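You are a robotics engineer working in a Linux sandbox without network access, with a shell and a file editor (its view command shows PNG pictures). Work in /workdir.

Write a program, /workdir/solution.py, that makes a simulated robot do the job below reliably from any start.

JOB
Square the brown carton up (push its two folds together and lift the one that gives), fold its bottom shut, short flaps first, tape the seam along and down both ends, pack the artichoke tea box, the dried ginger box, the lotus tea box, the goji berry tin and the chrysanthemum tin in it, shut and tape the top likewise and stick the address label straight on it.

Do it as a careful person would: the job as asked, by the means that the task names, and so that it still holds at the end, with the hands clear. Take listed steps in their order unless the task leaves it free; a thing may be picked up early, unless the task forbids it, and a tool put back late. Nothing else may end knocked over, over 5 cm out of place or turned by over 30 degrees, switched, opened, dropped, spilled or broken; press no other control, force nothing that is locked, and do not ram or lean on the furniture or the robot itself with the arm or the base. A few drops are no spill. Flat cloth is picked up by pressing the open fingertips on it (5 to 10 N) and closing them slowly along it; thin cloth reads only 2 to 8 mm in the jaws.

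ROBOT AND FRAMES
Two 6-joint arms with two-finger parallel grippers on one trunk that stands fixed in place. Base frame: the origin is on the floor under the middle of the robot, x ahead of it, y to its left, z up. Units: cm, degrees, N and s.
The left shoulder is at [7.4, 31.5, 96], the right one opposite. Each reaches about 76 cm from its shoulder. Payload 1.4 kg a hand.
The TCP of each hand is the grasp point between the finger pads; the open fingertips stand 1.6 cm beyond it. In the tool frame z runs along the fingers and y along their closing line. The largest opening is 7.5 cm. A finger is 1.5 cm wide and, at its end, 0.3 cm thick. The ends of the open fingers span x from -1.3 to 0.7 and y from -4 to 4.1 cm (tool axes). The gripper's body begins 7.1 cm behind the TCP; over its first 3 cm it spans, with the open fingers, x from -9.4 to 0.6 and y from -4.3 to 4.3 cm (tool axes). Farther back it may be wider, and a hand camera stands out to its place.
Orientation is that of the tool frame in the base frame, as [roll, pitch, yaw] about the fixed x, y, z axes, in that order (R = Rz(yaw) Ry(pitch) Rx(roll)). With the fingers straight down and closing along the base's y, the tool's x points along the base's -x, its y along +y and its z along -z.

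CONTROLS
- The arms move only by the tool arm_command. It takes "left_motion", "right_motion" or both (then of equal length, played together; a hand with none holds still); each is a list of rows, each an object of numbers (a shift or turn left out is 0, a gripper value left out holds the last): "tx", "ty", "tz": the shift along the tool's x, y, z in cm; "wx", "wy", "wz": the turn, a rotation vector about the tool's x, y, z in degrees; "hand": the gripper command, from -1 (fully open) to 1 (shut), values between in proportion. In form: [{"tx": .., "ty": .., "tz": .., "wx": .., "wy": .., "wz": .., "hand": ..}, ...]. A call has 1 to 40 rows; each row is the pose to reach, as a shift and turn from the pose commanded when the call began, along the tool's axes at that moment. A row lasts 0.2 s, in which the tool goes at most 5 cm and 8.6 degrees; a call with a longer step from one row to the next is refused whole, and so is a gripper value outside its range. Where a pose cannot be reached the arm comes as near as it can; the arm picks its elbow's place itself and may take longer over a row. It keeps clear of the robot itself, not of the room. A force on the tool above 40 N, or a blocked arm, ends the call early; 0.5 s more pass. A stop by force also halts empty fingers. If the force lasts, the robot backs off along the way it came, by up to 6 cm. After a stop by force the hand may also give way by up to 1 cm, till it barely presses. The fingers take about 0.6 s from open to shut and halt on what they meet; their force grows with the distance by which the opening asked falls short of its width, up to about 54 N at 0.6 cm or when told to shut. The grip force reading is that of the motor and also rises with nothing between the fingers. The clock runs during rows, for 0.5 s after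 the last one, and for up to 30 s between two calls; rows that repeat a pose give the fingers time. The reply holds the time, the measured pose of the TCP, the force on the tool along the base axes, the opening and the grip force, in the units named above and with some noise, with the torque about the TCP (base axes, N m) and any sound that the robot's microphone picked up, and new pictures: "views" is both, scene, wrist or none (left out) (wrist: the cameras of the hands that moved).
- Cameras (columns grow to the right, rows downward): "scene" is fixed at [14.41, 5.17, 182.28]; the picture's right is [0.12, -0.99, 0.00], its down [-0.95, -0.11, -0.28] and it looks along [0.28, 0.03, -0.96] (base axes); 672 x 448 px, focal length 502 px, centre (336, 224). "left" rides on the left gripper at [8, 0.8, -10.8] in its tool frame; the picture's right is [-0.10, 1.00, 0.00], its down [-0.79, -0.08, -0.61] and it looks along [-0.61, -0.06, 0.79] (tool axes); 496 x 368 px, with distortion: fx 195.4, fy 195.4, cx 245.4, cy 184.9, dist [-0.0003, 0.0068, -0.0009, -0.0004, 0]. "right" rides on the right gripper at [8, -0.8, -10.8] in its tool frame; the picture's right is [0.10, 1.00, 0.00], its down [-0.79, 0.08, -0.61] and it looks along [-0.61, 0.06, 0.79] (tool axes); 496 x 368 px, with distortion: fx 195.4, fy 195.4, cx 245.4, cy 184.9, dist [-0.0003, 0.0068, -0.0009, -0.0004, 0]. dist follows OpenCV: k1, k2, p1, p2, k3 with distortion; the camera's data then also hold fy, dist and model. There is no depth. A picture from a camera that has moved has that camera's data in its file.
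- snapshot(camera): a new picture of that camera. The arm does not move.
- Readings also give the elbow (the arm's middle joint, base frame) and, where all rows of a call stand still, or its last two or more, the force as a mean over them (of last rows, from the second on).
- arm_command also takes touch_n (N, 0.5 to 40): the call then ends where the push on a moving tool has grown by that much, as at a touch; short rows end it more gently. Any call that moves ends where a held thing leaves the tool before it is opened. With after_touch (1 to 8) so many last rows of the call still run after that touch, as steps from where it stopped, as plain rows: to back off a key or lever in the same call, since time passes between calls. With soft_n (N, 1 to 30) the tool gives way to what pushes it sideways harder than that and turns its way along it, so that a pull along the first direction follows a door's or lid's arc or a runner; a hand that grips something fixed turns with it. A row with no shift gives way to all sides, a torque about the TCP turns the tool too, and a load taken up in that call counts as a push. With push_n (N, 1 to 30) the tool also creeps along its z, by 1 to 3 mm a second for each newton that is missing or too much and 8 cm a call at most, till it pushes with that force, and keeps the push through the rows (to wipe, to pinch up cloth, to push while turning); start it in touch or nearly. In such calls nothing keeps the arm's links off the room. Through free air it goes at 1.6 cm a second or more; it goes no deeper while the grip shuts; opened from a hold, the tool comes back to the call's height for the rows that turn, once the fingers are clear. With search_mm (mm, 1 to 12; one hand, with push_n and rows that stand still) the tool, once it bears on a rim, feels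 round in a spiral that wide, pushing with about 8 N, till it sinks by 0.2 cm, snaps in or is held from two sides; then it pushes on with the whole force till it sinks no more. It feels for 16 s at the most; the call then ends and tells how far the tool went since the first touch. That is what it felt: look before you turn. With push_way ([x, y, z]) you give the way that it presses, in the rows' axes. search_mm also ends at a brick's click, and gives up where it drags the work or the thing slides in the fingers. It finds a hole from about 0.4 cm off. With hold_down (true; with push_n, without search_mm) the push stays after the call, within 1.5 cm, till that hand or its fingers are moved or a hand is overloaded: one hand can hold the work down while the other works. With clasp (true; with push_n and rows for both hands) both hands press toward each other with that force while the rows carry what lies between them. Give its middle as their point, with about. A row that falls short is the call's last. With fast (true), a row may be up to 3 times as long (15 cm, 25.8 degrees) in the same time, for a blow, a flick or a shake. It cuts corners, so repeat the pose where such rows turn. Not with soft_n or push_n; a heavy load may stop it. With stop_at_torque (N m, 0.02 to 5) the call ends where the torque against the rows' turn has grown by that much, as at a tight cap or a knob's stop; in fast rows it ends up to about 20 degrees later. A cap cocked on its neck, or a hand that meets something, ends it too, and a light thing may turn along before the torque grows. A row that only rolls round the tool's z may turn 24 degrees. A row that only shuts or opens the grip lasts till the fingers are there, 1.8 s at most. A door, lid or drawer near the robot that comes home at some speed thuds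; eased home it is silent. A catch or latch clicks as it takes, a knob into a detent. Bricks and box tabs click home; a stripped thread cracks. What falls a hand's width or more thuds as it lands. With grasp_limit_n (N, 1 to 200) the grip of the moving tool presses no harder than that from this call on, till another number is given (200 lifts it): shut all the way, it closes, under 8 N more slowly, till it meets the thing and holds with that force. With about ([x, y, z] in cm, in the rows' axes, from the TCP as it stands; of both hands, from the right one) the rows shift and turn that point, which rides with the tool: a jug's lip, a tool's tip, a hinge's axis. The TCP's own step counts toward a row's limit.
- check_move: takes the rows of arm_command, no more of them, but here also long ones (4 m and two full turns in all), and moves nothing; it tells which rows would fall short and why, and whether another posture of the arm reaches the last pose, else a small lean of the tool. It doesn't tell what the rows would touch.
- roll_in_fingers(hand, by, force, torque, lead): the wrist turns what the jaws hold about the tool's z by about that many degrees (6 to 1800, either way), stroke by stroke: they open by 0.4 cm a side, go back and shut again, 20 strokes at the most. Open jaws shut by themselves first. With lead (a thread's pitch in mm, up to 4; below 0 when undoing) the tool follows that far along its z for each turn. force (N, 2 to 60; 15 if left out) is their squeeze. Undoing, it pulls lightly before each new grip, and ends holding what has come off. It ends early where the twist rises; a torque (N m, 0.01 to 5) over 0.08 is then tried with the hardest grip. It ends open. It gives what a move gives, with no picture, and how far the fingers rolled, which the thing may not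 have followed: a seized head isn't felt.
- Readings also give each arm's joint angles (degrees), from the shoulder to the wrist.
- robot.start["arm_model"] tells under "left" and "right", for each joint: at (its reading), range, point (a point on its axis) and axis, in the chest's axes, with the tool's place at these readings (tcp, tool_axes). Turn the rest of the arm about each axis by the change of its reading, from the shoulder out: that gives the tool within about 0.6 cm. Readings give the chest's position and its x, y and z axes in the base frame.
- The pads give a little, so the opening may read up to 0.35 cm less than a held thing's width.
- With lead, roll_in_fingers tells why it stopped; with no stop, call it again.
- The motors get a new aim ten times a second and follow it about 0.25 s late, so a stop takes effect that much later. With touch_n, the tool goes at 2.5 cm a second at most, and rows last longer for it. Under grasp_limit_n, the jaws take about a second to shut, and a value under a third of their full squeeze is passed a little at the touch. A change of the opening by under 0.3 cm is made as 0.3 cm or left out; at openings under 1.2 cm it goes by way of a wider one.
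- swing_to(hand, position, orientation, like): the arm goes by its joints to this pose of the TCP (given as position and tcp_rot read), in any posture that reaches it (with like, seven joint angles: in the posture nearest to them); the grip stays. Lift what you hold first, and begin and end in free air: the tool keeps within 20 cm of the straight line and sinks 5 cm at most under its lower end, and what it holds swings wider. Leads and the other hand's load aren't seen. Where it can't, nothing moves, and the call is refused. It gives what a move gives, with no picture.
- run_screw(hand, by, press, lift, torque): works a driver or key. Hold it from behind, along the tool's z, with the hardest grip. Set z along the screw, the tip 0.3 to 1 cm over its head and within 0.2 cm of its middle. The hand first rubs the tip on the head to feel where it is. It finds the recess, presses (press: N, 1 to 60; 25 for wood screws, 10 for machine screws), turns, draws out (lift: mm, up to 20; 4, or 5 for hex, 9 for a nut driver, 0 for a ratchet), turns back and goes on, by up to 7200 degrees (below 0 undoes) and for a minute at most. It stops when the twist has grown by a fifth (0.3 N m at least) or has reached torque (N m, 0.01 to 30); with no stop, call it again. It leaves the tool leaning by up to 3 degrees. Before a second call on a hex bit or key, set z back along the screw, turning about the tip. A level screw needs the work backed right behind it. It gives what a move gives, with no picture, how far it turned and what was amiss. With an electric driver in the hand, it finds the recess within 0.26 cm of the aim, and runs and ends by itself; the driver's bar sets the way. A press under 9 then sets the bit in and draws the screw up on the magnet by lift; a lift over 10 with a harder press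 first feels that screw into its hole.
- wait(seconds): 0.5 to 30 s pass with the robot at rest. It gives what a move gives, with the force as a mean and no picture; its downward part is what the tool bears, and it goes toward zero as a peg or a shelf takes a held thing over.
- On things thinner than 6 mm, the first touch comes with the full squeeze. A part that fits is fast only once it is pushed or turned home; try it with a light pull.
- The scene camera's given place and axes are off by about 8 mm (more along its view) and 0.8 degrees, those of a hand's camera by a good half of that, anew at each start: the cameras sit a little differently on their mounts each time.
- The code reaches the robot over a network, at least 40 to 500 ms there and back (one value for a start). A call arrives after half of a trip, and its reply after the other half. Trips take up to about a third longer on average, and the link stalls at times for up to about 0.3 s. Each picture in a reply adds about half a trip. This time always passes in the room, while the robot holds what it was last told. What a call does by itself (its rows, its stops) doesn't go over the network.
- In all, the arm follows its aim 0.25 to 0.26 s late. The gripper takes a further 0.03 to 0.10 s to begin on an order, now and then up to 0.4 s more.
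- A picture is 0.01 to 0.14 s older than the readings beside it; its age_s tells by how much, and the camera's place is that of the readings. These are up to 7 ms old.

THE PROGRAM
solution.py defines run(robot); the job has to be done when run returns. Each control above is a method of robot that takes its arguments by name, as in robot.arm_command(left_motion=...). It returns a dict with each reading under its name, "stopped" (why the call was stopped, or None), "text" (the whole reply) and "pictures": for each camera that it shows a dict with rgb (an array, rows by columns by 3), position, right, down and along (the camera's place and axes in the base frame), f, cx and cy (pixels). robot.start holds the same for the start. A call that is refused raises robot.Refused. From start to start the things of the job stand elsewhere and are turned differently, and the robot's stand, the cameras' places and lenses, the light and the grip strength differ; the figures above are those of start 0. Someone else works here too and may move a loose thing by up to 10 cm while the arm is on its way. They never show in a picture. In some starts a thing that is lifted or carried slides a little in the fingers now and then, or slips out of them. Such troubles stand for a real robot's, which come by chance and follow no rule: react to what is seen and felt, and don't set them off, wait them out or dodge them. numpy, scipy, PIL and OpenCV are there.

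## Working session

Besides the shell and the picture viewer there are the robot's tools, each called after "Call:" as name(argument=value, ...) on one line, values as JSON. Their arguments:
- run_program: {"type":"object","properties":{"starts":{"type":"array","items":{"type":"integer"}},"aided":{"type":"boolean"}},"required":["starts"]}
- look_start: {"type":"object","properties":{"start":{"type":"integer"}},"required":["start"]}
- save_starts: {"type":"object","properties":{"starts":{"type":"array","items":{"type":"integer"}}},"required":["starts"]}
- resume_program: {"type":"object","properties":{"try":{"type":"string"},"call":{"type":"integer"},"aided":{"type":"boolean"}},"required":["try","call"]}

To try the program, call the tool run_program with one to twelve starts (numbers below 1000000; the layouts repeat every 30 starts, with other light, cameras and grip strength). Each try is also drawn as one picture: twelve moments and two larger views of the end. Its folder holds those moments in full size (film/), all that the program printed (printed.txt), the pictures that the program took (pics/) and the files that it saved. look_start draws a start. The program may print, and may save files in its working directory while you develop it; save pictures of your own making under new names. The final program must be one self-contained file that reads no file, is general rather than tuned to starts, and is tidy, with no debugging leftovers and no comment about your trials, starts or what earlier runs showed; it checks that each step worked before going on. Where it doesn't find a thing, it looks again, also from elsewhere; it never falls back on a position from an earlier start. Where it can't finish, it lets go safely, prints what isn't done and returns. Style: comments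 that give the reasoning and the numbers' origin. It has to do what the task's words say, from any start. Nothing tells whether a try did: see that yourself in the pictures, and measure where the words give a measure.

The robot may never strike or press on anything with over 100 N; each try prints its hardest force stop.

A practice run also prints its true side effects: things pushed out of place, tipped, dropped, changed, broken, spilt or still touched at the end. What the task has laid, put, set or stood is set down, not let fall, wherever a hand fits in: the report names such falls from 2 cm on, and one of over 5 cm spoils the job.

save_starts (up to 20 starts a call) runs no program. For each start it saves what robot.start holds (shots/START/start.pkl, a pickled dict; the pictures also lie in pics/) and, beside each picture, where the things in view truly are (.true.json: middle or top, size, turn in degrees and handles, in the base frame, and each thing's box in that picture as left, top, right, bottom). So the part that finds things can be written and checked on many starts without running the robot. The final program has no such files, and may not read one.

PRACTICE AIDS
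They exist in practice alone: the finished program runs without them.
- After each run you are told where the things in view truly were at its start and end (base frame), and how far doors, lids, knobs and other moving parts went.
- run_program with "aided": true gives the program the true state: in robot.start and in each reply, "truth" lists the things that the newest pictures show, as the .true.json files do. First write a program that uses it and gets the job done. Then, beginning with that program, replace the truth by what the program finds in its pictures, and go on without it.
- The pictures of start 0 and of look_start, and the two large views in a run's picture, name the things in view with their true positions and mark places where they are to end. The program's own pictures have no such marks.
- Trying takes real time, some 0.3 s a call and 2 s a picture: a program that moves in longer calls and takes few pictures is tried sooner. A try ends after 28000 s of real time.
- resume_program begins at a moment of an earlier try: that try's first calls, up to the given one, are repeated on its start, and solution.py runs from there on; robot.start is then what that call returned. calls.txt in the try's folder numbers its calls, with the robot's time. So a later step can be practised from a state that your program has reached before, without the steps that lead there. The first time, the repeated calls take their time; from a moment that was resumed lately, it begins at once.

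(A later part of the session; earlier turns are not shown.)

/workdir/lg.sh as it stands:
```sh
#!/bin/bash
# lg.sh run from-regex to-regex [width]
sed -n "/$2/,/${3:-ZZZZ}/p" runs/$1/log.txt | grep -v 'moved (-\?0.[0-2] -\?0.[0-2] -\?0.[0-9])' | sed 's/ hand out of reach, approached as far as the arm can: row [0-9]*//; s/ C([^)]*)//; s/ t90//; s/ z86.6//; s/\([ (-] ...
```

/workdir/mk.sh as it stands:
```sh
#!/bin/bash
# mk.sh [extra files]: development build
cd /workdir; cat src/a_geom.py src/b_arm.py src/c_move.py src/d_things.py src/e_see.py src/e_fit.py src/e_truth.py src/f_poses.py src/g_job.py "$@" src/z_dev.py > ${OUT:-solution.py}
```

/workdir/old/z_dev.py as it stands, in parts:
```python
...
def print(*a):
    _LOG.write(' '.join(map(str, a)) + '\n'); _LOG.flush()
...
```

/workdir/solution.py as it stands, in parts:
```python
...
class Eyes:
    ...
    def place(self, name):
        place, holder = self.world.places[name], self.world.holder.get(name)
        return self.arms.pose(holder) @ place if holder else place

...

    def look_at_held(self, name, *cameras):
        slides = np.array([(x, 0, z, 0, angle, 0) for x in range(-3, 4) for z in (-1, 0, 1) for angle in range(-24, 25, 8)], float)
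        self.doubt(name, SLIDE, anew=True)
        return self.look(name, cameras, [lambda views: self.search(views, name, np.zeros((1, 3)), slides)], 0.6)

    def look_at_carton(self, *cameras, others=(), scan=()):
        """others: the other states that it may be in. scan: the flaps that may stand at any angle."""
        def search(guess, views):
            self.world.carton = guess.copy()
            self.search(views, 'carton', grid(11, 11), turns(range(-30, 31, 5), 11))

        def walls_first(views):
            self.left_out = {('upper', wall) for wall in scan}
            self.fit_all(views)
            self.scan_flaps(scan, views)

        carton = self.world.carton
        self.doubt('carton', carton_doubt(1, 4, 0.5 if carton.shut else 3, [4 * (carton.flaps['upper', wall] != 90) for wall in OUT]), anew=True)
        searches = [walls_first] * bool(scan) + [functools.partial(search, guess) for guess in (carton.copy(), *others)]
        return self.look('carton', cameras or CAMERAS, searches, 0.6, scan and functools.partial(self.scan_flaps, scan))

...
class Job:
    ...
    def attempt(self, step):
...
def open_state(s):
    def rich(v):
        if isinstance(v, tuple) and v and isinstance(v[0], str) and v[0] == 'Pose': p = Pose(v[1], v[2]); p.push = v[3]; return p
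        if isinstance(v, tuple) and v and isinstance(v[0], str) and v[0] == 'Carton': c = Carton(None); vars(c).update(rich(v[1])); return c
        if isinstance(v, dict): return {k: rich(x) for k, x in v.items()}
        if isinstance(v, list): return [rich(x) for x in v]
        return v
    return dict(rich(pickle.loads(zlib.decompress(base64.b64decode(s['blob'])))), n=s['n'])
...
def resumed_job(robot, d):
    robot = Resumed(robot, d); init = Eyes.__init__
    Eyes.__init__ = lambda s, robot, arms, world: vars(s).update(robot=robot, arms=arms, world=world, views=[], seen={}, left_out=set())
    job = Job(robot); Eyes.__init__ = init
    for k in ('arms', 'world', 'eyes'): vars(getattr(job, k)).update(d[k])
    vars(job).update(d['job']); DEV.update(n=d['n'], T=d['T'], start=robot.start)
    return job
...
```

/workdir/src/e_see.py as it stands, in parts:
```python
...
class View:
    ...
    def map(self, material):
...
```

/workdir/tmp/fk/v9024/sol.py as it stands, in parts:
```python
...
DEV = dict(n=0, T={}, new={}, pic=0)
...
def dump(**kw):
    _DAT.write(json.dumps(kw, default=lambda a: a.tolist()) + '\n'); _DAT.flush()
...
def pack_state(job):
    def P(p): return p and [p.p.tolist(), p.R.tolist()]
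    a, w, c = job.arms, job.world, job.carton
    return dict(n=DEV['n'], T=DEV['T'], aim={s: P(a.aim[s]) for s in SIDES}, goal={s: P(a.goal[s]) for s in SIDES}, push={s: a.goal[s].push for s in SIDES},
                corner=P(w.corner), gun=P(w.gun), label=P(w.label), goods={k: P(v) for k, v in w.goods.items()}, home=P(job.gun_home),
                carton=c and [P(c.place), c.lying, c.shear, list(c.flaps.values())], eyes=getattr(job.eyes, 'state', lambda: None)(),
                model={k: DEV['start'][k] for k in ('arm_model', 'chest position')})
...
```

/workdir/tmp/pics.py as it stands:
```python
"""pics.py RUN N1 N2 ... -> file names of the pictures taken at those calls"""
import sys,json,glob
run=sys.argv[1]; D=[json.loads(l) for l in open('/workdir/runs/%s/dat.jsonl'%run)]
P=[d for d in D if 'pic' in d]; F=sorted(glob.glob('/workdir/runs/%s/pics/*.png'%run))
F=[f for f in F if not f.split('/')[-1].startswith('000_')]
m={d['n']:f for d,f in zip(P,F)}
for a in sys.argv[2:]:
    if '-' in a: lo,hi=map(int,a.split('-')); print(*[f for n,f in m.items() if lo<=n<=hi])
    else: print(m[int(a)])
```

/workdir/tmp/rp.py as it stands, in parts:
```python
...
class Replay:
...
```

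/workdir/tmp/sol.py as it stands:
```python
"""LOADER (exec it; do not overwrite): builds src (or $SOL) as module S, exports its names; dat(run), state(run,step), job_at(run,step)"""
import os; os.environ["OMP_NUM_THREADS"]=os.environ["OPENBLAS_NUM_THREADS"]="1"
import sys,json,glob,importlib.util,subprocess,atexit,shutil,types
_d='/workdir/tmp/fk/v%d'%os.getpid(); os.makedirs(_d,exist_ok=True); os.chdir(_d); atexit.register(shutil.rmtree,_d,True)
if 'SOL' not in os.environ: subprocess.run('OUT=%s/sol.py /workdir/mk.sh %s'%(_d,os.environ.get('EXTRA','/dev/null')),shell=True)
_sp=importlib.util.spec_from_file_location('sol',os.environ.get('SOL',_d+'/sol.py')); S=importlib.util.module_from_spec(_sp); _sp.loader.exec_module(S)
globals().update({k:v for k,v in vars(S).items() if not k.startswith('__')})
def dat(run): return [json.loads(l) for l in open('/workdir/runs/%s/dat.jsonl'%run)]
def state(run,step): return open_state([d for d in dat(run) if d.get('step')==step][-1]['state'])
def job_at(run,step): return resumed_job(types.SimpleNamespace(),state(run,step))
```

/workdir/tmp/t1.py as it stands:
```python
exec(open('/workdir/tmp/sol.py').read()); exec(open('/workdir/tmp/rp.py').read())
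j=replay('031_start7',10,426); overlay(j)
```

View /workdir/tmp/a.png

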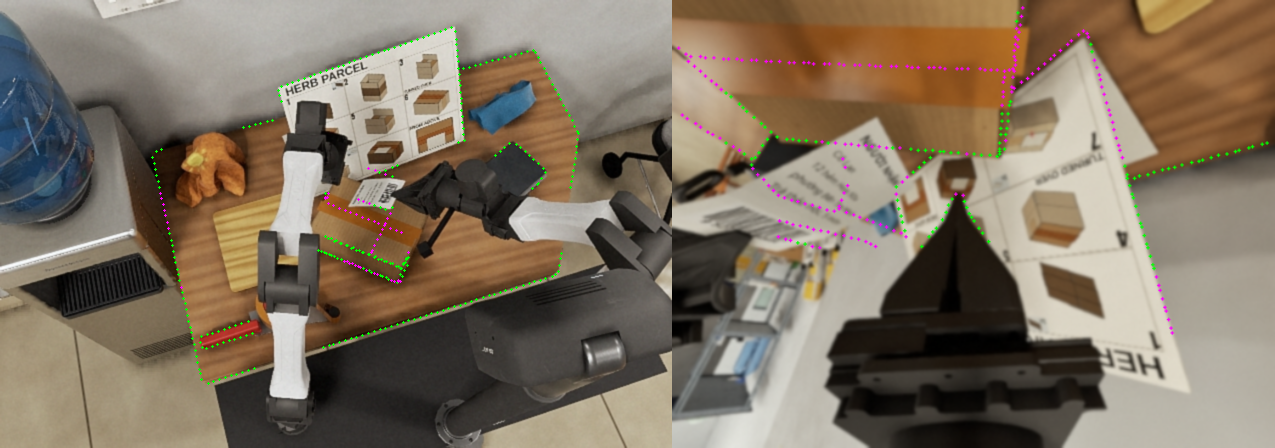

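```bash
cd /workdir && mkdir -p tmp/looks && cat > tmp/rec.py <<'E'
"""rec.py RUN_startS ... : replays with the run's own code and pickles the state before every look -> tmp/looks/RUN_startS.pkl"""
import sys,os
run=sys.argv[1]; os.environ['SOL']='/workdir/runs/%s/solution.py'%run
exec(open('/workdir/tmp/sol.py').read()); exec(open('/workdir/tmp/rp.py').read())
D=dat(run); L=[]; cur={}
def hook(kind):
    f=getattr(Eyes,kind)
    def g(s,*a,**k):
        rec=dict(kind=kind,a=a,k={x:([dict(vars(c),place=(c.place.p,c.place.R)) for c in v] if x=='others' else tuple(v) if x=='scan' else v) for x,v in k.items()},state=pack_state(cur['job']),step=cur['step'])
        rec['ok']=f(s,*a,**k); rec['n1']=DEV['n']; rec['T']=dict(DEV['T']); rec['new']=list(DEV['new']); L.append(rec); return rec['ok']
    setattr(Eyes,kind,g)
for kind in('look_at','look_at_held','look_at_carton'): hook(kind)
steps=[d for d in D if 'step' in d]; last=max(d['n'] for d in D if 'r' in d)
for d,nxt in zip(steps[1:],steps[2:]+[None]):
    if d['name']=='end': break
    st=open_state(d['state']); job=resumed_job(Replay(run,st['n'],nxt['state']['n'] if nxt else last+1),st); cur.update(job=job,step=d['step'])
    try: job.attempt(job.steps()[d['step']][1])
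    except (Done,Trouble,RuntimeError): pass
    except Exception as e: print(run,d['step'],repr(e))
pickle.dump(L,open('/workdir/tmp/looks/%s.pkl'%run,'wb')); print(run,len(L))
E
(ls runs | grep 031_ | xargs -P2 -n1 python3 tmp/rec.py > tmp/rec.out 2>&1 &) ; for s in 0 18 26; do echo "--- $s"; ./lg.sh 031_start$s "^== 7" "^== 8" 150 | grep -v -E " (in|set|out) \|" | head -42; done
```

```text
--- 0
== 7 packing: call 205, clock 299, cpu 42.5
grasp lotus tea box [0 0] ease .6
209  see lotus  q0.68/63 0/2 (50.7 36.3 76.8 -90.5) D(-.2 .0 .0 -.5)
211 grip |l(.0 -.1 .3) w4.49 D(-.4 .1 -.9) (-12.5 30.1 2.8) y36 t0 ftf=-7
216  see carton q0.71/262  (42.6 4.4 -36.0) sh91 f[0,3,-7,1] D(-.2 .4 -1.0) ftf=-7
223  see lotus  q0.38/20 0/2 (48.3 6.8 76.6 49.1) D(.2 .2 .1 6.9)
grasp chrysanthemum tin [75  0] ease 1.9
227  see chrysa q0.55/39 0/2 (53.1 25.4 76.6 0) D(-.2 .1 .2 .0)
229 grip |l(.2 -.2 .2) w5.14 D(.2 .5 -.7) (-4.2 23.1 2.8) y35 t0 ftf=-7
234  see carton q0.74/224  (42.8 3.9 -36.8) sh92 f[2,1,-6,-5] D(-.2 .7 -.2) ftf=-7
241  see chrysa q0.23/23 0/2 (38.4 4.5 76.7 53.2) D(1.0 1.2 -.4 .0)
grasp dried ginger box [-10   0] ease 1.0
245  see dried  q0.75/63 1/2 (58.2 36.2 76.7 89.5) D(-.3 0 .1 -.5)
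247 grip |l(.0 .1 .2) w4.69 D(-.7 .5 -1.1) (-7.2 34.9 2.8) y32 t0 ftf=-8
252  see carton q0.78/225  (42.3 4.1 -37.1) sh92 f[0,2,-9,-5] D(-.2 .8 -.9) ftf=-8
   >> 256  the left forearm leant on something, up to 6 N
259  see dried  q0.23/22 0/2 (41.5 -2.8 76.7 55.5) D(.3 .7 .0 -.5)
grasp goji berry tin [15  0] ease 2.5
263  see goji b q0.46/44 0/2 (63.2 25.2 76.6 -6.0) D(-.3 .2 .2 0)
265 grip |l(.1 0 .4) w5.14 D(.3 .3 1.2) (3.5 29.4 2.8) y37 t0 ftf=-6
270  see carton q0.38/223 0/2 (41.5 4.2 -36.6) sh92 f[-2,1,-19,-7] D(1.0 .9 .6) ftf=-6
TROUBLE the carton is not as expected
282  see carton q0.62/263  (42.8 4.2 -37.3) sh92 f[1,4,-10,-7] D(0 .1 1.3) ftf=-6
grasp goji berry tin [15  0] ease 3.0
286  see goji b q0.53/43 1/2 (63.3 24.7 76.4 -6.0) D(-.6 0 .4 0)
288 grip |l(.1 .1 .3) w5.10 D(-.1 .0 1.3) (3.5 28.4 2.8) y36 t0 ftf=-6
293  see carton q0.73/228  (42.5 4.5 -34.9) sh92 f[3,4,-9,-6] D(.4 0 -1.1) ftf=-6
300  see goji b q0.83/20  (35.7 1.0 76.6 55.1) D(.0 .1 .1 .0)
grasp artichoke tea box [180 -20] ease 1.6
304  see artich q0.59/36 1/2 (64.2 40.9 76.5 -90.3) D(1.1 -4.8 .3 -.7)
grasp artichoke tea box [160 -10] ease 2.5
307  see artich q0.36/55 0/2 (65.6 41.4 76.6 -88.9) D(-.3 -5.3 .2 -2.1)
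311  see artich q0.73/38 1/2 (65.8 36.1 76.5 -90.2) D(-.5 .0 .3 -.8)
grasp artichoke tea box [180 -20] ease 1.4
314  see artich q0.56/47 1/2 (66.0 39.4 76.2 179.6) D(-.7 -3.3 .6 89.4)
grasp artichoke tea box [180   0] ease 2.6
317  see artich q0.48/55 1/2 (66.7 37.2 75.9 83.9) D(-1.4 -1.1 .9 5.1)
TROUBLE the artichoke tea box does not stay in place
324  see carton q0.75/274  (42.0 4.5 -37.0) sh91 f[-1,4,-8,-7] D(-.3 0 .0) ftf=-8
grasp artichoke tea box [-20 -10] ease .6
328  see artich q0.71/34 1/2 (66.6 37.7 75.7 90.2) D(-1.3 -1.6 1.1 -1.2)
330 grip |l(-.1 .5 .8) w4.72 D(-.3 0 0) (1.3 38.3 2.8) y40 t0 ftf=-8
--- 18
== 7 packing: call 238, clock 400, cpu 54.3
grasp lotus tea box [170   0] ease .8
242  see lotus  q0.63/58 0/2 (55.8 31.1 76.8 -90.3) D(-.5 .3 0 .3)
244 grip |l(.0 0 -.1) w4.69 D(-.7 .3 .3) (-12.5 31.0 2.8) y34 t0 ftf=-5
249  see carton q0.72/223  (45.6 -.4 -38.8) sh91 f[1,2,-6,1] D(-.6 .3 .8) ftf=-5
256  see lotus  q0.47/18 0/2 (51.7 2.3 76.7 50.4) D(0 .4 0 3.6)
grasp chrysanthemum tin [285  15] ease 1.6
260  see chrysa q0.90/37  (58.6 20.2 76.6 3.0) D(-.7 .5 .2 .0)
262 grip |l(.1 -.1 .2) w5.87 D(-.3 .6 -.5) (-3.6 24.2 2.8) y39 t0 ftf=-5
267  see carton q0.72/236  (46.0 -.5 -39.1) sh92 f[1,2,-6,-3] D(-.5 .4 .1) ftf=-5
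274  see chrysa q0.35/29 1/2 (42.5 1.2 76.6 44.9) D(-.4 .4 -.3 0)
grasp dried ginger box [ 0 20] ease 1.2
278  see dried  q0.61/57 1/2 (63.4 31.1 76.8 -89.2) D(-.7 .4 .0 -.8)
280 grip |l(.1 .2 .6) w5.15 D(-1.3 .3 -.7) (-7.0 35.6 3.0) y39 t6 ftf=-8
285  see carton q0.76/232  (45.4 -.1 -40.2) sh92 f[-1,3,-7,-2] D(-.6 .3 .2) ftf=-8
292  see dried  q0.63/17 0/2 (44.3 -6.9 76.7 50.0) D(-.3 .5 .0 0)
grasp goji berry tin [ 30 -15] ease 1.9
296  see goji b q0.53/47 1/2 (68.8 20.2 76.4 -12.0) D(-.9 .5 .4 0)
298 grip |l(.3 .1 .7) w5.52 D(-.1 .1 2.3) (3.8 30.5 2.9) y39 t3 ftf=-8
303  see carton q0.75/246  (45.8 -.7 -38.4) sh92 f[0,2,-8,-1] D(-.7 .3 .4) ftf=-8
310  see goji b q0.78/14 0/2 (39.2 -4.0 76.7 51.6) D(-.5 .6 .0 .0)
grasp artichoke tea box [-10 -30] ease 1.5
314  see artich q0.56/47 1/2 (71.7 33.9 76.4 88.6) D(-1.6 -2.4 .4 1.4)
grasp artichoke tea box [-10 -30] ease 1.0
317  see artich q0.57/54 0/2 (72.0 33.9 76.2 88.5) D(-1.9 -2.4 .6 1.5)
TROUBLE the artichoke tea box is not between the fingers
327  see carton q0.71/264  (45.3 -.5 -40.1) sh92 f[-2,2,-7,0] D(-.7 .4 .1) ftf=-8
grasp artichoke tea box [-20 -30] ease .4
331  see artich q0.44/37 1/2 (77.3 31.6 76.4 169.6) D(-6.1 -2.0 .4 -88.6)
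grasp artichoke tea box [180   0] ease -1.2
   >> 332  left (row 12: the arm is stretched; short by 4.1 cm and 3.0 degrees)
   >> 333  left (row 2: the arm is stretched; short by 1.2 cm and .0 degrees)
   >> 335  left (row 2: the arm is stretched; short by 4.3 cm and 2.0 degrees)
   >> 337  left (row 1: the arm is stretched; short by 4.4 cm and 2.0 degrees)
TROUBLE an arm cannot get where it has to go
346  see carton q0.67/265  (45.3 -.5 -40.1) sh92 f[-2,2,-7,0] D(-.8 .4 .1) ftf=-8
grasp artichoke tea box [180   0] ease -1.2
   >> 348  left (row 13: the arm is stretched; short by 3.2 cm and 1.0 degrees)
   >> 349  left (row 2: the arm is stretched; short by 1.3 cm and 1.0 degrees)
   >> 351  left (row 2: the arm is stretched; short by 4.5 cm and 1.0 degrees)
   >> 352  left (row 1: the arm is stretched; short by .5 cm and .0 degrees)
   >> 354  left (row 2: the arm is stretched; short by 4.2 cm and 1.0 degrees)
--- 26
== 7 packing: call 205, clock 334, cpu 43.4
grasp lotus tea box [0 0] ease .9
209  see lotus  q0.62/58 0/2 (49.7 31.7 76.8 -89.7) D(.5 -.2 0 -.3)
211 grip |l(.0 -.1 .2) w4.50 D(.4 .5 .1) (-14.1 30.4 2.8) y39 t0 
216  see carton q0.77/253  (41.9 -1.0 -39.4) sh91 f[1,0,-6,2] D(.5 .6 .4) 
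223  see lotus  q0.26/24 0/2 (48.2 1.2 76.7 50.2) D(.8 .2 .0 1.8)
grasp chrysanthemum tin [45  0] ease 1.5
227  see chrysa q0.63/33 0/2 (52.1 20.8 76.6 -6.0) D(.7 -.1 .2 0)
229 grip |l(.0 0 .2) w5.11 D(.9 .7 -.4) (-5.5 23.7 2.9) y40 t0 
234  see carton q0.72/239  (42.5 -1.2 -39.8) sh92 f[1,0,-5,-3] D(.5 .5 -.2) 
241  see chrysa q0.03/22 0/2 (39.1 .3 76.7 50.2) D(.9 .3 -.3 .0)
grasp dried ginger box [10  0] ease 1.1
245  see dried  q0.60/59 0/2 (57.0 31.6 76.7 -89.8) D(.6 -.1 .1 -.2)
247 grip |l(.0 .1 .0) w4.54 D(-.4 .5 -1.0) (-9.5 34.9 2.8) y47 t0 ftf=-8
252  see carton q0.74/254  (41.7 -.7 -40.0) sh92 f[1,-2,-7,0] D(.5 .5 -1.0) ftf=-8
   >> 256  the left forearm leant on something, up to 4 N
259  see dried  q0.42/22 0/2 (40.5 -7.1 76.7 48.1) D(.8 .1 .0 -1.1)
grasp goji berry tin [0 0] ease 2.4
263  see goji b q0.40/41 1/2 (62.9 20.5 76.3 .0) D(-.1 .2 .5 0)
267  see goji b q0.68/23 1/2 (62.4 20.8 76.5 6.0) D(.4 -.1 .3 .0)
grasp goji berry tin [0 0] ease 2.3
270  see goji b q0.42/40 1/2 (63.4 20.9 76.0 9.0) D(-.6 -.2 .8 .0)
272 grip |l(0 .1 .2) w5.00 D(.7 .4 .7) (2.3 30.2 2.8) y40 t0 ftf=-6
277  see carton q0.70/272  (41.9 -1.1 -38.8) sh92 f[1,0,-7,0] D(.5 .4 -.2) ftf=-6
284  see goji b q0.81/17  (35.4 -3.4 76.6 51.2) D(.5 .0 .1 .0)
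grasp artichoke tea box [170 -15] ease 1.7
288  see artich q0.47/46 1/2 (65.0 35.3 76.6 -88.4) D(.0 -3.8 .2 -1.6)
grasp artichoke tea box [180 -20] ease 1.6
291  see artich q0.62/65 0/2 (64.5 34.3 76.5 -89.2) D(.5 -2.8 .3 -.8)
293 grip |l(0 .4 .9) w4.81 D(-.3 .4 -3.4) (-1.5 40.4 3.2) y36 t11 ftf=-8
   >> 295 stopped in row 4 (left hand): the held thing left the tool; the commanded pose is now the measured one
301  see carton q0.75/249  (41.1 -.9 -41.5) sh91 f[-1,-1,-9,2] D(.4 .7 -.5) ftf=-8
TROUBLE the artichoke tea box has slipped out
   >> 303  left (row 7: joint 4 at its end (1 is at the shoulder); short by .9 cm and 1.0 degrees)
310  see carton q0.70/278  (41.1 -.8 -41.4) sh92 f[-1,0,-7,2] D(.4 .6 -.6) ftf=-8
grasp artichoke tea box [160 -10] ease 1.8
314  see artich q0.00/63 0/2 (64.5 34.3 76.5 -89.2) D(9.3 -7.8 .3 -88.8)
318  see artich q0.00/37 1/2 (63.5 35.8 76.5 -140.2) D(10.3 -9.3 .3 -37.8)
   >> 319  left (row 4: joint 4 at its end (1 is at the shoulder); short by 2.3 cm and 2.0 degrees) right hand out of reach, approached as far as the 
   >> 320  right (row 1: joint 4 at its end (1 is at the shoulder); short by 3.2 cm and 2.0 degrees)
   >> 321  left (row 1: joint 4 at its end (1 is at the shoulder); short by 1.1 cm and 1.0 degrees)
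   >> 324  left (row 1: joint 4 at its end (1 is at the shoulder); short by .9 cm and 1.0 degrees) right hand out of reach, approached as far as the a
```

```bash
cd /workdir && cat > tmp/crop.py <<'E'
import cv2,sys,numpy as np,subprocess
# crop.py run:n:x0,y0,x1,y1 ...
T=[]
for a in sys.argv[1:]:
    run,n,b=a.split(':'); f=subprocess.check_output(['python3','/workdir/tmp/pics.py',run,n]).decode().strip(); x0,y0,x1,y1=map(int,b.split(','))
    im=cv2.imread(f)[y0:y1,x0:x1]; T.append(cv2.resize(im,(int(im.shape[1]*330/im.shape[0]),330),interpolation=cv2.INTER_CUBIC))
rows=[np.hstack(T[i:i+4]) for i in range(0,len(T),4)]; w=max(r.shape[1] for r in rows)
cv2.imwrite('/workdir/tmp/a.png',np.vstack([np.pad(r,((0,0),(0,w-r.shape[1]),(0,0))) for r in rows]))
E
python3 tmp/crop.py 031_start0:303:100,60,260,200 031_start0:304:120,20,380,240 031_start26:287:100,60,260,200 031_start26:288:120,20,380,240 031_start26:263:120,20,380,240 031_start26:227:120,20,380,240 031_start26:209:120,20,380,240 031_start26:245:120,20,380,240
```

```text
(no output)
```

View /workdir/tmp/a.png

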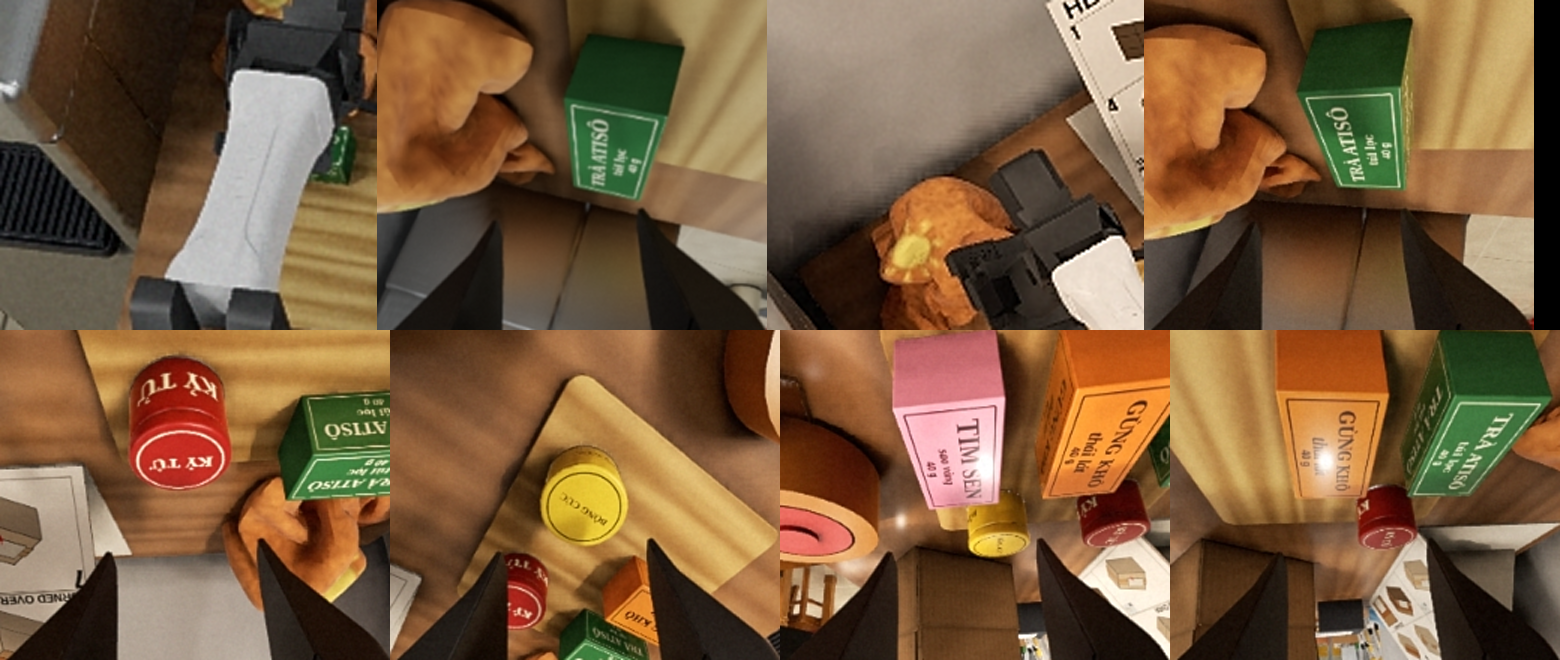

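```bash
cd /workdir && cat tmp/rec.out; ./lg.sh 031_start17 "^== 7" "^== 8" 130 | head -16; echo ---4; ./lg.sh 031_start4 "^== 7" "^== 8" 130 | sed -n 9,32p;  echo ---13; ./lg.sh 031_start13 "^== 8" "ZZZ" 150 | head -40; echo ---1; ./lg.sh 031_start1 "^== 8" "^== 9" 150 | grep -B6 -A3 TROUBLE
```

```text
Traceback (most recent call last):
  File "/workdir/tmp/rec.py", line 5, in <module>
    D=dat(run); L=[]; cur={}
  File "<string>", line 8, in dat
FileNotFoundError: [Errno 2] No such file or directory: '/workdir/runs/<function run at 0x7fc5df274540>/dat.jsonl'
Traceback (most recent call last):
  File "/workdir/tmp/rec.py", line 5, in <module>
    D=dat(run); L=[]; cur={}
  File "<string>", line 8, in dat
FileNotFoundError: [Errno 2] No such file or directory: '/workdir/runs/<function run at 0x7ff15b668540>/dat.jsonl'
Traceback (most recent call last):
  File "/workdir/tmp/rec.py", line 5, in <module>
    D=dat(run); L=[]; cur={}
  File "<string>", line 8, in dat
FileNotFoundError: [Errno 2] No such file or directory: '/workdir/runs/<function run at 0x7f1623ad0540>/dat.jsonl'
Traceback (most recent call last):
  File "/workdir/tmp/rec.py", line 5, in <module>
    D=dat(run); L=[]; cur={}
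  File "<string>", line 8, in dat
FileNotFoundError: [Errno 2] No such file or directory: '/workdir/runs/<function run at 0x7fa44ea78540>/dat.jsonl'
Traceback (most recent call last):
  File "/workdir/tmp/rec.py", line 5, in <module>
    D=dat(run); L=[]; cur={}
  File "<string>", line 8, in dat
FileNotFoundError: [Errno 2] No such file or directory: '/workdir/runs/<function run at 0x7f6f1f170540>/dat.jsonl'
Traceback (most recent call last):
  File "/workdir/tmp/rec.py", line 5, in <module>
    D=dat(run); L=[]; cur={}
  File "<string>", line 8, in dat
FileNotFoundError: [Errno 2] No such file or directory: '/workdir/runs/<function run at 0x7f0336090540>/dat.jsonl'
Traceback (most recent call last):
  File "/workdir/tmp/rec.py", line 5, in <module>
    D=dat(run); L=[]; cur={}
  File "<string>", line 8, in dat
FileNotFoundError: [Errno 2] No such file or directory: '/workdir/runs/<function run at 0x7fa712aa0540>/dat.jsonl'
Traceback (most recent call last):
  File "/workdir/tmp/rec.py", line 5, in <module>
    D=dat(run); L=[]; cur={}
  File "<string>", line 8, in dat
FileNotFoundError: [Errno 2] No such file or directory: '/workdir/runs/<function run at 0x7fdff8ad4540>/dat.jsonl'
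Traceback (most recent call last):
  File "/workdir/tmp/rec.py", line 5, in <module>
    D=dat(run); L=[]; cur={}
  File "<string>", line 8, in dat
FileNotFoundError: [Errno 2] No such file or directory: '/workdir/runs/<function run at 0x7f7333aa0540>/dat.jsonl'
Traceback (most recent call last):
  File "/workdir/tmp/rec.py", line 5, in <module>
    D=dat(run); L=[]; cur={}
  File "<string>", line 8, in dat
FileNotFoundError: [Errno 2] No such file or directory: '/workdir/runs/<function run at 0x7fd806ea0540>/dat.jsonl'
Traceback (most recent call last):
  File "/workdir/tmp/rec.py", line 5, in <module>
    D=dat(run); L=[]; cur={}
  File "<string>", line 8, in dat
FileNotFoundError: [Errno 2] No such file or directory: '/workdir/runs/<function run at 0x7fd23e8c0540>/dat.jsonl'
Traceback (most recent call last):
  File "/workdir/tmp/rec.py", line 5, in <module>
    D=dat(run); L=[]; cur={}
  File "<string>", line 8, in dat
FileNotFoundError: [Errno 2] No such file or directory: '/workdir/runs/<function run at 0x7f63e66ec540>/dat.jsonl'
== 7 packing: call 236, clock 373, cpu 52.7
grasp lotus tea box [160   0] ease -.6
240  see lotus  q0.46/45 1/2 (47.3 27.0 77.2 -172.1) D(-2.1 -.4 -.4 82.1)
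grasp lotus tea box [180   0] ease .5
243  see lotus  q0.47/61 1/2 (47.7 27.0 77.1 91.4) D(-2.5 -.4 -.3 -1.4)
grasp lotus tea box [10  0] ease -1.1
246  see lotus  q0.29/47 1/2 (47.7 29.2 77.1 30.2) D(-2.5 -2.6 -.3 59.8)
250  see lotus  q0.74/35 1/2 (45.0 27.0 77.0 90.5) D(.2 -.4 -.2 -.5)
grasp lotus tea box [-20   0] ease -.6
253  see lotus  q0.39/48 0/2 (44.6 28.7 77.2 89.6) D(.6 -2.1 -.4 .4)
257  see lotus  q0.75/36 0/2 (44.9 27.1 77.2 90.0) D(.3 -.5 -.4 0)
TROUBLE the lotus tea box does not stay in place
263  see carton q0.73/293  (42.8 -1.5 -41.3) sh91 f[-1,4,-5,2] D(.4 .0 -.7) ftf=-6
grasp lotus tea box [-20   0] ease -.4
267  see lotus  q0.46/46 1/2 (44.8 29.1 77.0 82.6) D(.4 -2.5 -.2 7.4)
269 grip |l(.0 -.1 .0) w4.61 D(.4 .0 -.8) (-16.7 21.5 2.8) y21 t0 ftf=-6
---4
248  see lotus  q0.25/23 1/2 (48.5 2.9 76.6 107.3) D(-2.4 1.6 .1 -48.3)
248 out |l(-.1 0 -.2) w5.48 D(-.4 -.1 -1.5) (2.2 5.4 2.7) y3 t0 ftf=-5
grasp chrysanthemum tin [15  0] ease 1.9
252  see chrysa q0.76/33 0/2 (44.4 19.1 76.7 3.0) D(-1.1 .4 .1 .0)
TROUBLE the chrysanthemum tin is not between the fingers
262  see carton q0.67/272  (41.9 1.1 -36.5) sh90 f[0,3,-5,3] D(-1.1 -.3 .5) ftf=-5
grasp chrysanthemum tin [30  0] ease 1.6
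266  see chrysa q0.35/35 1/2 (42.4 25.5 77.0 -3.0) D(-1.4 .5 .4 .0)
270  see chrysa q0.54/23 1/2 (41.9 25.8 77.1 3.0) D(-.9 .2 .3 .0)
grasp chrysanthemum tin [0 0] ease 1.8
273  see chrysa q0.43/31 0/2 (42.1 25.2 77.0 3.0) D(-1.1 .8 .4 .0)
275 grip |l(.0 0 .2) w3.99 D(-1.1 -.3 .4) (-15.2 19.2 3.4) y-50 t89 ftf=-5
280  see carton q0.66/248  (41.8 1.1 -36.7) sh90 f[1,2,-6,-1] D(-1.0 -.3 .7) ftf=-5
TROUBLE the chrysanthemum tin has slipped out
   >> 282  left (row 7: joint 4 at its end (1 is at the shoulder); short by 1.2 cm and .0 degrees)
288  see carton q0.66/258  (42.0 1.1 -36.5) sh90 f[0,3,-5,3] D(-1.1 -.3 .5) ftf=-5
grasp chrysanthemum tin [0 0] ease 1.6
   >> 290  heard: thud
292  see chrysa q0.72/28 1/2 (39.6 24.0 76.7 9.0) D(-1.2 .4 .1 0)
grasp chrysanthemum tin [0 0] ease 1.8
295  see chrysa q0.68/27 0/2 (39.8 24.0 76.5 9.0) D(-1.4 .4 .3 0)
297 grip |l(.1 .0 .0) w5.05 D(-1.1 -.3 .4) (-16.7 16.6 2.8) y56 t180 ftf=-5
302  see carton q0.68/236  (41.9 1.1 -36.7) sh90 f[1,2,-5,-1] D(-1.0 -.3 .7) ftf=-5
304 in |l(.1 .0 .3) w5.05 D(-1.3 -.3 -.3) (-4.4 -1.6 8.5) y-80 t174 ftf=-5
---13
== 8 folding the top shut: call 316, clock 516, cpu 67.2
320  see carton q0.72/290  (41.1 4.4 -35.7) sh92 f[-3,3,-8,-2] D(-.1 .0 .7) ftf=-8
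322 pinched |l(.0 .1 .2) w0.26 D(.0 .1 -.3) ftf=-8
323 rolled right |l(0 .2 .1) w0.26 D(.2 .2 -1.3) ftf=-8 rtf=38
330  see carton q0.50/284 0/2 (39.4 5.7 -36.7) sh92 f[15,0,-14,17] D(2.3 .2 -.3) ftf=-8 rtf=16
TROUBLE the carton is not as expected
337  see carton q0.73/297 2/3 (41.3 4.4 -37.2) sh91 f[-1,1,-8,16] D(0 .1 .2) ftf=-8 rtf=16
341  see carton q0.49/314 0/2 (39.5 5.8 -36.9) sh91 f[16,0,-21,16] D(2.3 .2 -.1) ftf=-8 rtf=16
TROUBLE the carton is not as expected
348  see carton q0.49/314 0/3 (39.4 5.8 -37.2) sh91 f[17,2,-31,16] D(2.3 .1 .2) ftf=-8 rtf=16
   >> 349  left (row 3: joint 4 at its end (1 is at the shoulder); short by .9 cm and 1.0 degrees)
   >> 350  left (row 1: joint 4 at its end (1 is at the shoulder); short by 4.2 cm and 3.0 degrees)
   >> 352  right (row 1: joint 4 at its end (1 is at the shoulder); short by 1.5 cm and 1.0 degrees)
   >> 354  left (row 1: joint 4 at its end (1 is at the shoulder); short by 3.0 cm and 3.0 degrees) right hand out of reach, approached as far as the 
   >> 355  left (row 2: joint 4 at its end (1 is at the shoulder); short by 2.5 cm and 2.0 degrees)
   >> 356  left (row 3: joint 4 at its end (1 is at the shoulder); short by 1.3 cm and 1.0 degrees)
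   >> 357  right (row 1: joint 4 at its end (1 is at the shoulder); short by .6 cm and .0 degrees)
   >> 360  left (row 1: joint 4 at its end (1 is at the shoulder); short by 2.8 cm and 2.0 degrees) right hand out of reach, approached as far as the 
   >> 361  left (row 2: joint 4 at its end (1 is at the shoulder); short by 2.8 cm and 3.0 degrees)
   >> 363  right (row 2: joint 4 at its end (1 is at the shoulder); short by 1.2 cm and 1.0 degrees)
TROUBLE an arm cannot get where it has to go
GAVE UP an arm cannot get where it has to go clock 587
---1
== 8 folding the top shut: call 339, clock 581, cpu 77.8
343  see carton q0.66/259  (40.0 3.3 -35.5) sh91 f[4,2,-9,-1] D(-.5 .2 1.5) ftf=-9
345 pinched |l(0 .0 .2) w0.26 D(-.5 .1 1.5) ftf=-9
346 rolled right |l(-.1 .1 .0) w0.26 D(-.3 .4 .5) ftf=-9 rtf=39
353  see carton q0.46/307 0/2 (38.4 4.5 -35.2) sh91 f[14,0,-16,17] D(1.7 .3 .2) ftf=-9 rtf=17
TROUBLE the carton is not as expected
360  see carton q0.68/313 2/3 (40.3 3.3 -36.4) sh91 f[-2,0,-9,16] D(-.5 .3 1.4) ftf=-9 rtf=17
364  see carton q0.71/337  (40.2 3.3 -36.0) sh91 f[-3,-3,-9,16] D(-.5 .3 1.0) ftf=-9 rtf=17
366 pinched |l(.1 .1 .3) w0.26 D(-.5 .3 1.0) ftf=-9 rtf=17
```

```bash
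cd /workdir && echo ---24; ./lg.sh 031_start24 "^== 8" "^== 10" 150 | sed -n 14,36p; echo ---17; ./lg.sh 031_start17 "^== 9" "^== 10" 150 | head -14; grep -H "leant" runs/031_start*/log.txt | sed 's/.*start\([0-9]*\)\/log.txt: *>> \([0-9]*\).*the \(.*\) leant on something, up to/\1:\2 \3/' | tr '\n' ';' | sed 's/forearm/f/g; s/right/r/g; s/left/l/g'
```

```text
---24
351 rolled near |l(.1 -.3 1.2) |r(-.1 -.1 .3) w0.25 D(0 .8 2.0) btf=39 rtf=86 ltf=94 ftf=-8
354 rolled near |l(-.2 -.2 -.5) |r(.3 .1 .1) w0.25 D(.1 .9 1.0) btf=59 rtf=87 ltf=88 ftf=-8
357 unrolled |l(-.2 -.2 -.5) |r(.1 0 -.3) w3.22 D(.2 1.0 2.0) btf=70 rtf=88 ftf=-8
358 near90 |l(-.2 -.2 -.5) |r(-.5 .2 .1) w3.19 D(.2 1.0 2.0) ftf=-8 6.5
364  see carton q0.75/284  (43.6 3.0 -34.6) sh89 f[90,90,-7,90] D(-.1 .6 1.6) ftf=-8
366 pinched |l(.1 -.3 .4) |r(-.1 -.1 .2) w0.25 D(-.1 .6 1.6) ftf=-7
367 rolled far |l(.1 -.3 .4) |r(-.3 -.1 .1) w0.25 D(-.1 .6 1.6) ftf=60
370 unrolled |l(.1 -.3 .4) |r(.0 -.2 -.2) w3.22 D(-.1 .6 1.6) ftf=69
371 far90 |l(.1 -.3 .4) |r(.3 .1 .4) w3.19 D(-.1 .6 1.6)  6.5
375  see carton q0.82/235  (43.5 3.0 -34.1) sh89 f[90,90,90,90] D(0 .6 1.1) 
== 9 taping the top: call 376, clock 668, cpu 79.5
379  see tape g q0.63/247 1/2 (25.5 34.9 76.9 179.5) D(-.2 -10.6 .0 55.5)
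383  see tape g q0.91/175 1/2 (25.2 23.9 76.9 -125.8) D(.1 .5 .0 .8)
386  see tape g q0.95/190  (25.2 24.0 76.9 -126.0) D(.1 .4 .0 1.0)
393  see carton q0.59/203 0/2 (44.1 .9 -26.8) sh89 f[90,90,90,90] D(.2 .9 .8) btf=53 rtf=87 ltf=88 ftf=48
396  see tape g q0.81/159  slid(.2 .1 .1 -.1 -3.1 .2)
397 roller |l(0 .1 -.2) D(.1 .8 .8) ftf=42 (-.1 2.4 1.7)
403  see carton q0.63/198  (45.9 1.9 -29.0) sh89 f[43,90,72,90] D(.1 .9 .0) btf=43 rtf=87 ltf=87 ftf=45
TROUBLE the tape does not hold the flaps
416  see carton q0.67/269  (45.9 2.0 -29.8) sh90 f[41,86,45,90] D(0 .8 .8) btf=42 rtf=87 ltf=86 ftf=45
420  see carton q0.80/248  (46.0 1.9 -30.0) sh90 f[42,84,46,90] D(-.1 .9 1.0) btf=42 rtf=87 ltf=86 ftf=45
421 near90 |l(-.5 -.3 -.4) |r(-.6 -.3 .1) w3.19 D(-.1 .9 1.0) ftf=44 6.5
427  see carton q0.72/260  (45.7 1.8 -29.0) sh89 f[90,90,41,90] D(.0 1.1 0) ftf=44
---17
== 9 taping the top: call 417, clock 687, cpu 96.4
420  see tape g q0.85/170  (30.5 13.6 76.9 -84.4) D(-3.1 2.1 .0 -20.6)
423  see tape g q0.81/164 1/2 (34.9 12.7 76.9 -63.0) D(-7.5 3.1 .0 -42.0)
427  see tape g q0.83/158 1/2 (27.1 16.0 76.9 -104.5) D(.3 -.3 .0 -.5)
430  see tape g q0.95/170  (27.1 16.0 76.9 -104.3) D(.4 -.2 .0 -.7)
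437  see carton q0.70/200 1/2 (44.7 -5.0 -39.1) sh89 f[90,90,81,90] D(.5 -.5 .1) btf=53 ftf=42 rtf=88
TROUBLE the carton has moved
449  see carton q0.75/292  (44.6 -4.9 -38.6) sh89 f[52,90,80,90] D(.6 -.5 -.4) btf=53 ftf=42 rtf=88
453  see carton q0.70/212  (44.6 -4.7 -38.0) sh89 f[52,90,81,90] D(.7 -.7 -1.0) btf=53 ftf=42 rtf=88
454 near90 |l(-.6 .5 .6) |r(-.3 0 .0) w3.20 D(.7 -.7 -1.0) ftf=42 6.5
460  see carton q0.69/294  (44.7 -4.9 -38.5) sh88 f[90,90,85,90] D(.5 -.5 -.5) ftf=43
461 far90 |l(.3 0 .5) |r(-2.4 .1 .2) w3.15 D(.5 -.7 .5) ftf=79 6.5
465  see carton q0.80/238  (44.7 -5.1 -39.0) sh89 f[90,90,78,90] D(.4 -.6 1.0) ftf=80
468  see tape g q0.96/168  (27.9 16.1 76.9 -104.7) D(.5 -.3 .0 -.3)
0:256 l f 6 N;1:240 l f 7 N;1:276 l f 6 N;17:177 r f 7 N;17:178 r f 6 N;17:315 l f 9 N;17:316 l f 5 N;18:179 r f 4 N;18:180 r f 5 N;21:176 r f 4 N;21:177 r f 5 N;21:250 l f 9 N;21:285 l f 5 N;21:286 l f 7 N;24:251 l f 9 N;24:252 l f 4 N;24:462 r f 6 N;24:463 r f 7 N;26:256 l f 4 N;4:245 l f 5 N;7:144 r f 5 N;7:146 r f 9 N;7:147 r f 8 N;7:148 r f 7 N;7:220 l f 8 N;
```

```bash
cd /workdir && sed -i 's/^run=sys.argv\[1\]; os.environ/os.environ/; s/%run$/%sys.argv[1]/' tmp/rec.py && sed -i 's/^D=dat(run); L=/run=sys.argv[1]; D=dat(run); L=/' tmp/rec.py && head -5 tmp/rec.py && (ls runs | grep 031_ | xargs -P2 -n1 python3 tmp/rec.py > tmp/rec.out 2>&1 &) ; cd /workdir; for a in 0:256 1:240 1:276 17:315 21:250 21:285 24:251 26:256 4:245 7:220; do s=${a%:*}; n=${a#*:}; grep -A1 -E ">> $n " runs/031_start$s/log.txt | cut -c1-140 | tr '\n' ' '; echo; done; cat src/b_arm.py | sed -n 1,45p; cat runs/031_start7/printed.txt | head
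```

```text
"""rec.py RUN_startS ... : replays with the run's own code and pickles the state before every look -> tmp/looks/RUN_startS.pkl"""
import sys,os
os.environ['SOL']='/workdir/runs/%s/solution.py'%sys.argv[1]
exec(open('/workdir/tmp/sol.py').read()); exec(open('/workdir/tmp/rp.py').read())
run=sys.argv[1]; D=dat(run); L=[]; cur={}
   >> 256  the left forearm leant on something, up to 6 N 259  see dried  q0.23/22 0/2 (41.5 -2.8 76.7 55.5) D(0.3 0.7 0.0 -0.5) 
   >> 240  the left forearm leant on something, up to 7 N 243  see lotus  q0.51/23 0/2 (47.5 4.9 76.6 55.8) D(-0.5 0.7 0.1 -1.8) 
   >> 276  the left forearm leant on something, up to 6 N 279  see dried  q0.32/24 0/2 (40.2 -4.8 76.6 50.8) D(0.1 0.6 0.1 0.2) 
   >> 315  the left forearm leant on something, up to 9 N    >> 316  the left forearm leant on something, up to 5 N 
   >> 250  the left forearm leant on something, up to 9 N 253  see lotus  q0.36/16 0/2 (46.3 8.3 76.6 62.0) D(-0.2 0.9 0.1 -2.0) 
   >> 285  the left forearm leant on something, up to 5 N 285 set |l(-0.0 -0.0 0.6) w4.48 D(-0.1 -0.4 2.4) t90 (3.5 -5.8 3.3) y-1 t8 ftf=-8 
   >> 251  the left forearm leant on something, up to 9 N    >> 252  the left forearm leant on something, up to 4 N 
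   >> 256  the left forearm leant on something, up to 4 N 259  see dried  q0.42/22 0/2 (40.5 -7.1 76.7 48.1) D(0.8 0.1 0.0 -1.1) 
   >> 245  the left forearm leant on something, up to 5 N 248  see lotus  q0.25/23 1/2 (48.5 2.9 76.6 107.3) D(-2.4 1.6 0.1 -48.3) 
   >> 220  the left forearm leant on something, up to 8 N 223  see lotus  q0.29/16 0/2 (46.1 3.8 76.6 53.7) D(1.1 0.6 0.1 3.3) 


# ---------------------------------------------------------------- the arms' shape and reach

JOINTS = [0, 1, 3, 4, 5, 6]  # the third of the seven readings belongs to no joint
SQUARE = vec(0, 0, 90, 0, 90, 0)  # the posture with the upper arm upright and the rest pointing ahead
WRIST = vec(-4.45, 0, -16.7)  # where the last two axes cross, in the tool frame (arm model)


def beads(a, b, radius, count):
    """Balls (x, y, z, radius) in a row."""
    return np.c_[np.linspace(a, b, count), np.full(count, radius)]


def hand_balls(opening):
    """The gripper in its tool frame: two wedge-shaped fingers, the body and the camera on its stalk."""
    balls = [beads((8, 0, -10.8), (9, 0, -12.2), 2, 2), beads((1, 0, -13), (6, 0, -13), 1, 3)]
    for s in (1, -1):
        y = s * opening / 2
        balls += [beads((-0.3, y, 1.1), (-0.3, y + s, -6), 0.8, 5), beads((-1.6, y, -0.8), (-7.6, y + s, -6), 0.8, 5),
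                  beads((-8.2, 3.4 * s, -7.8), (-0.7, 3.3 * s, -8.3), 1.6, 4), [(-7.9, 3.4 * s, -7.6, 2.2)]]
    return np.vstack(balls)


class Chain:
    """Kinematics of one arm, from the robot's own arm model. Joint angles come in rows."""

    def __init__(self, start, side):
        model, chest = start['arm_model'][side], np.array(start['chest position'])
        self.zero = np.array(model['at'])[JOINTS]
        self.low, self.high = np.array(model['range'])[JOINTS].T
        self.points = np.array(model['point'])[JOINTS] + chest
        self.axes = np.array([unit(model['axis'][j]) for j in JOINTS])
        self.tcp = Pose(np.array(model['tcp']) + chest, nearest_rotation(np.array(model['tool_axes']).T))
        self.points, self.axes, self.tcp, self.zero = *self.links(SQUARE), self.pose(SQUARE), SQUARE
        _, shoulder, elbow, bend, _, _ = self.points
        wrist = self.tcp @ WRIST
        self.upper, self.fore, self.stub = norm(elbow - shoulder), norm(bend - elbow), norm(wrist - bend)
        self.straight = math.degrees(math.asin((bend - elbow)[2] / self.fore))
        self.low[2] = self.straight + 10  # the elbow keeps some bend, so that it can still give
        # The links as the scene camera shows them, by the joint that each one follows.
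        self.balls = {1: beads(shoulder + 9 * Z, elbow, 4.5, 4),
                      2: beads(elbow + [3, 0, 5], bend, 4, 6),
                      3: beads(wrist + 6 * Z, wrist, 3.6, 2),
                      4: beads(wrist + 3 * X, wrist + 6 * X, 3.4, 2)}
```

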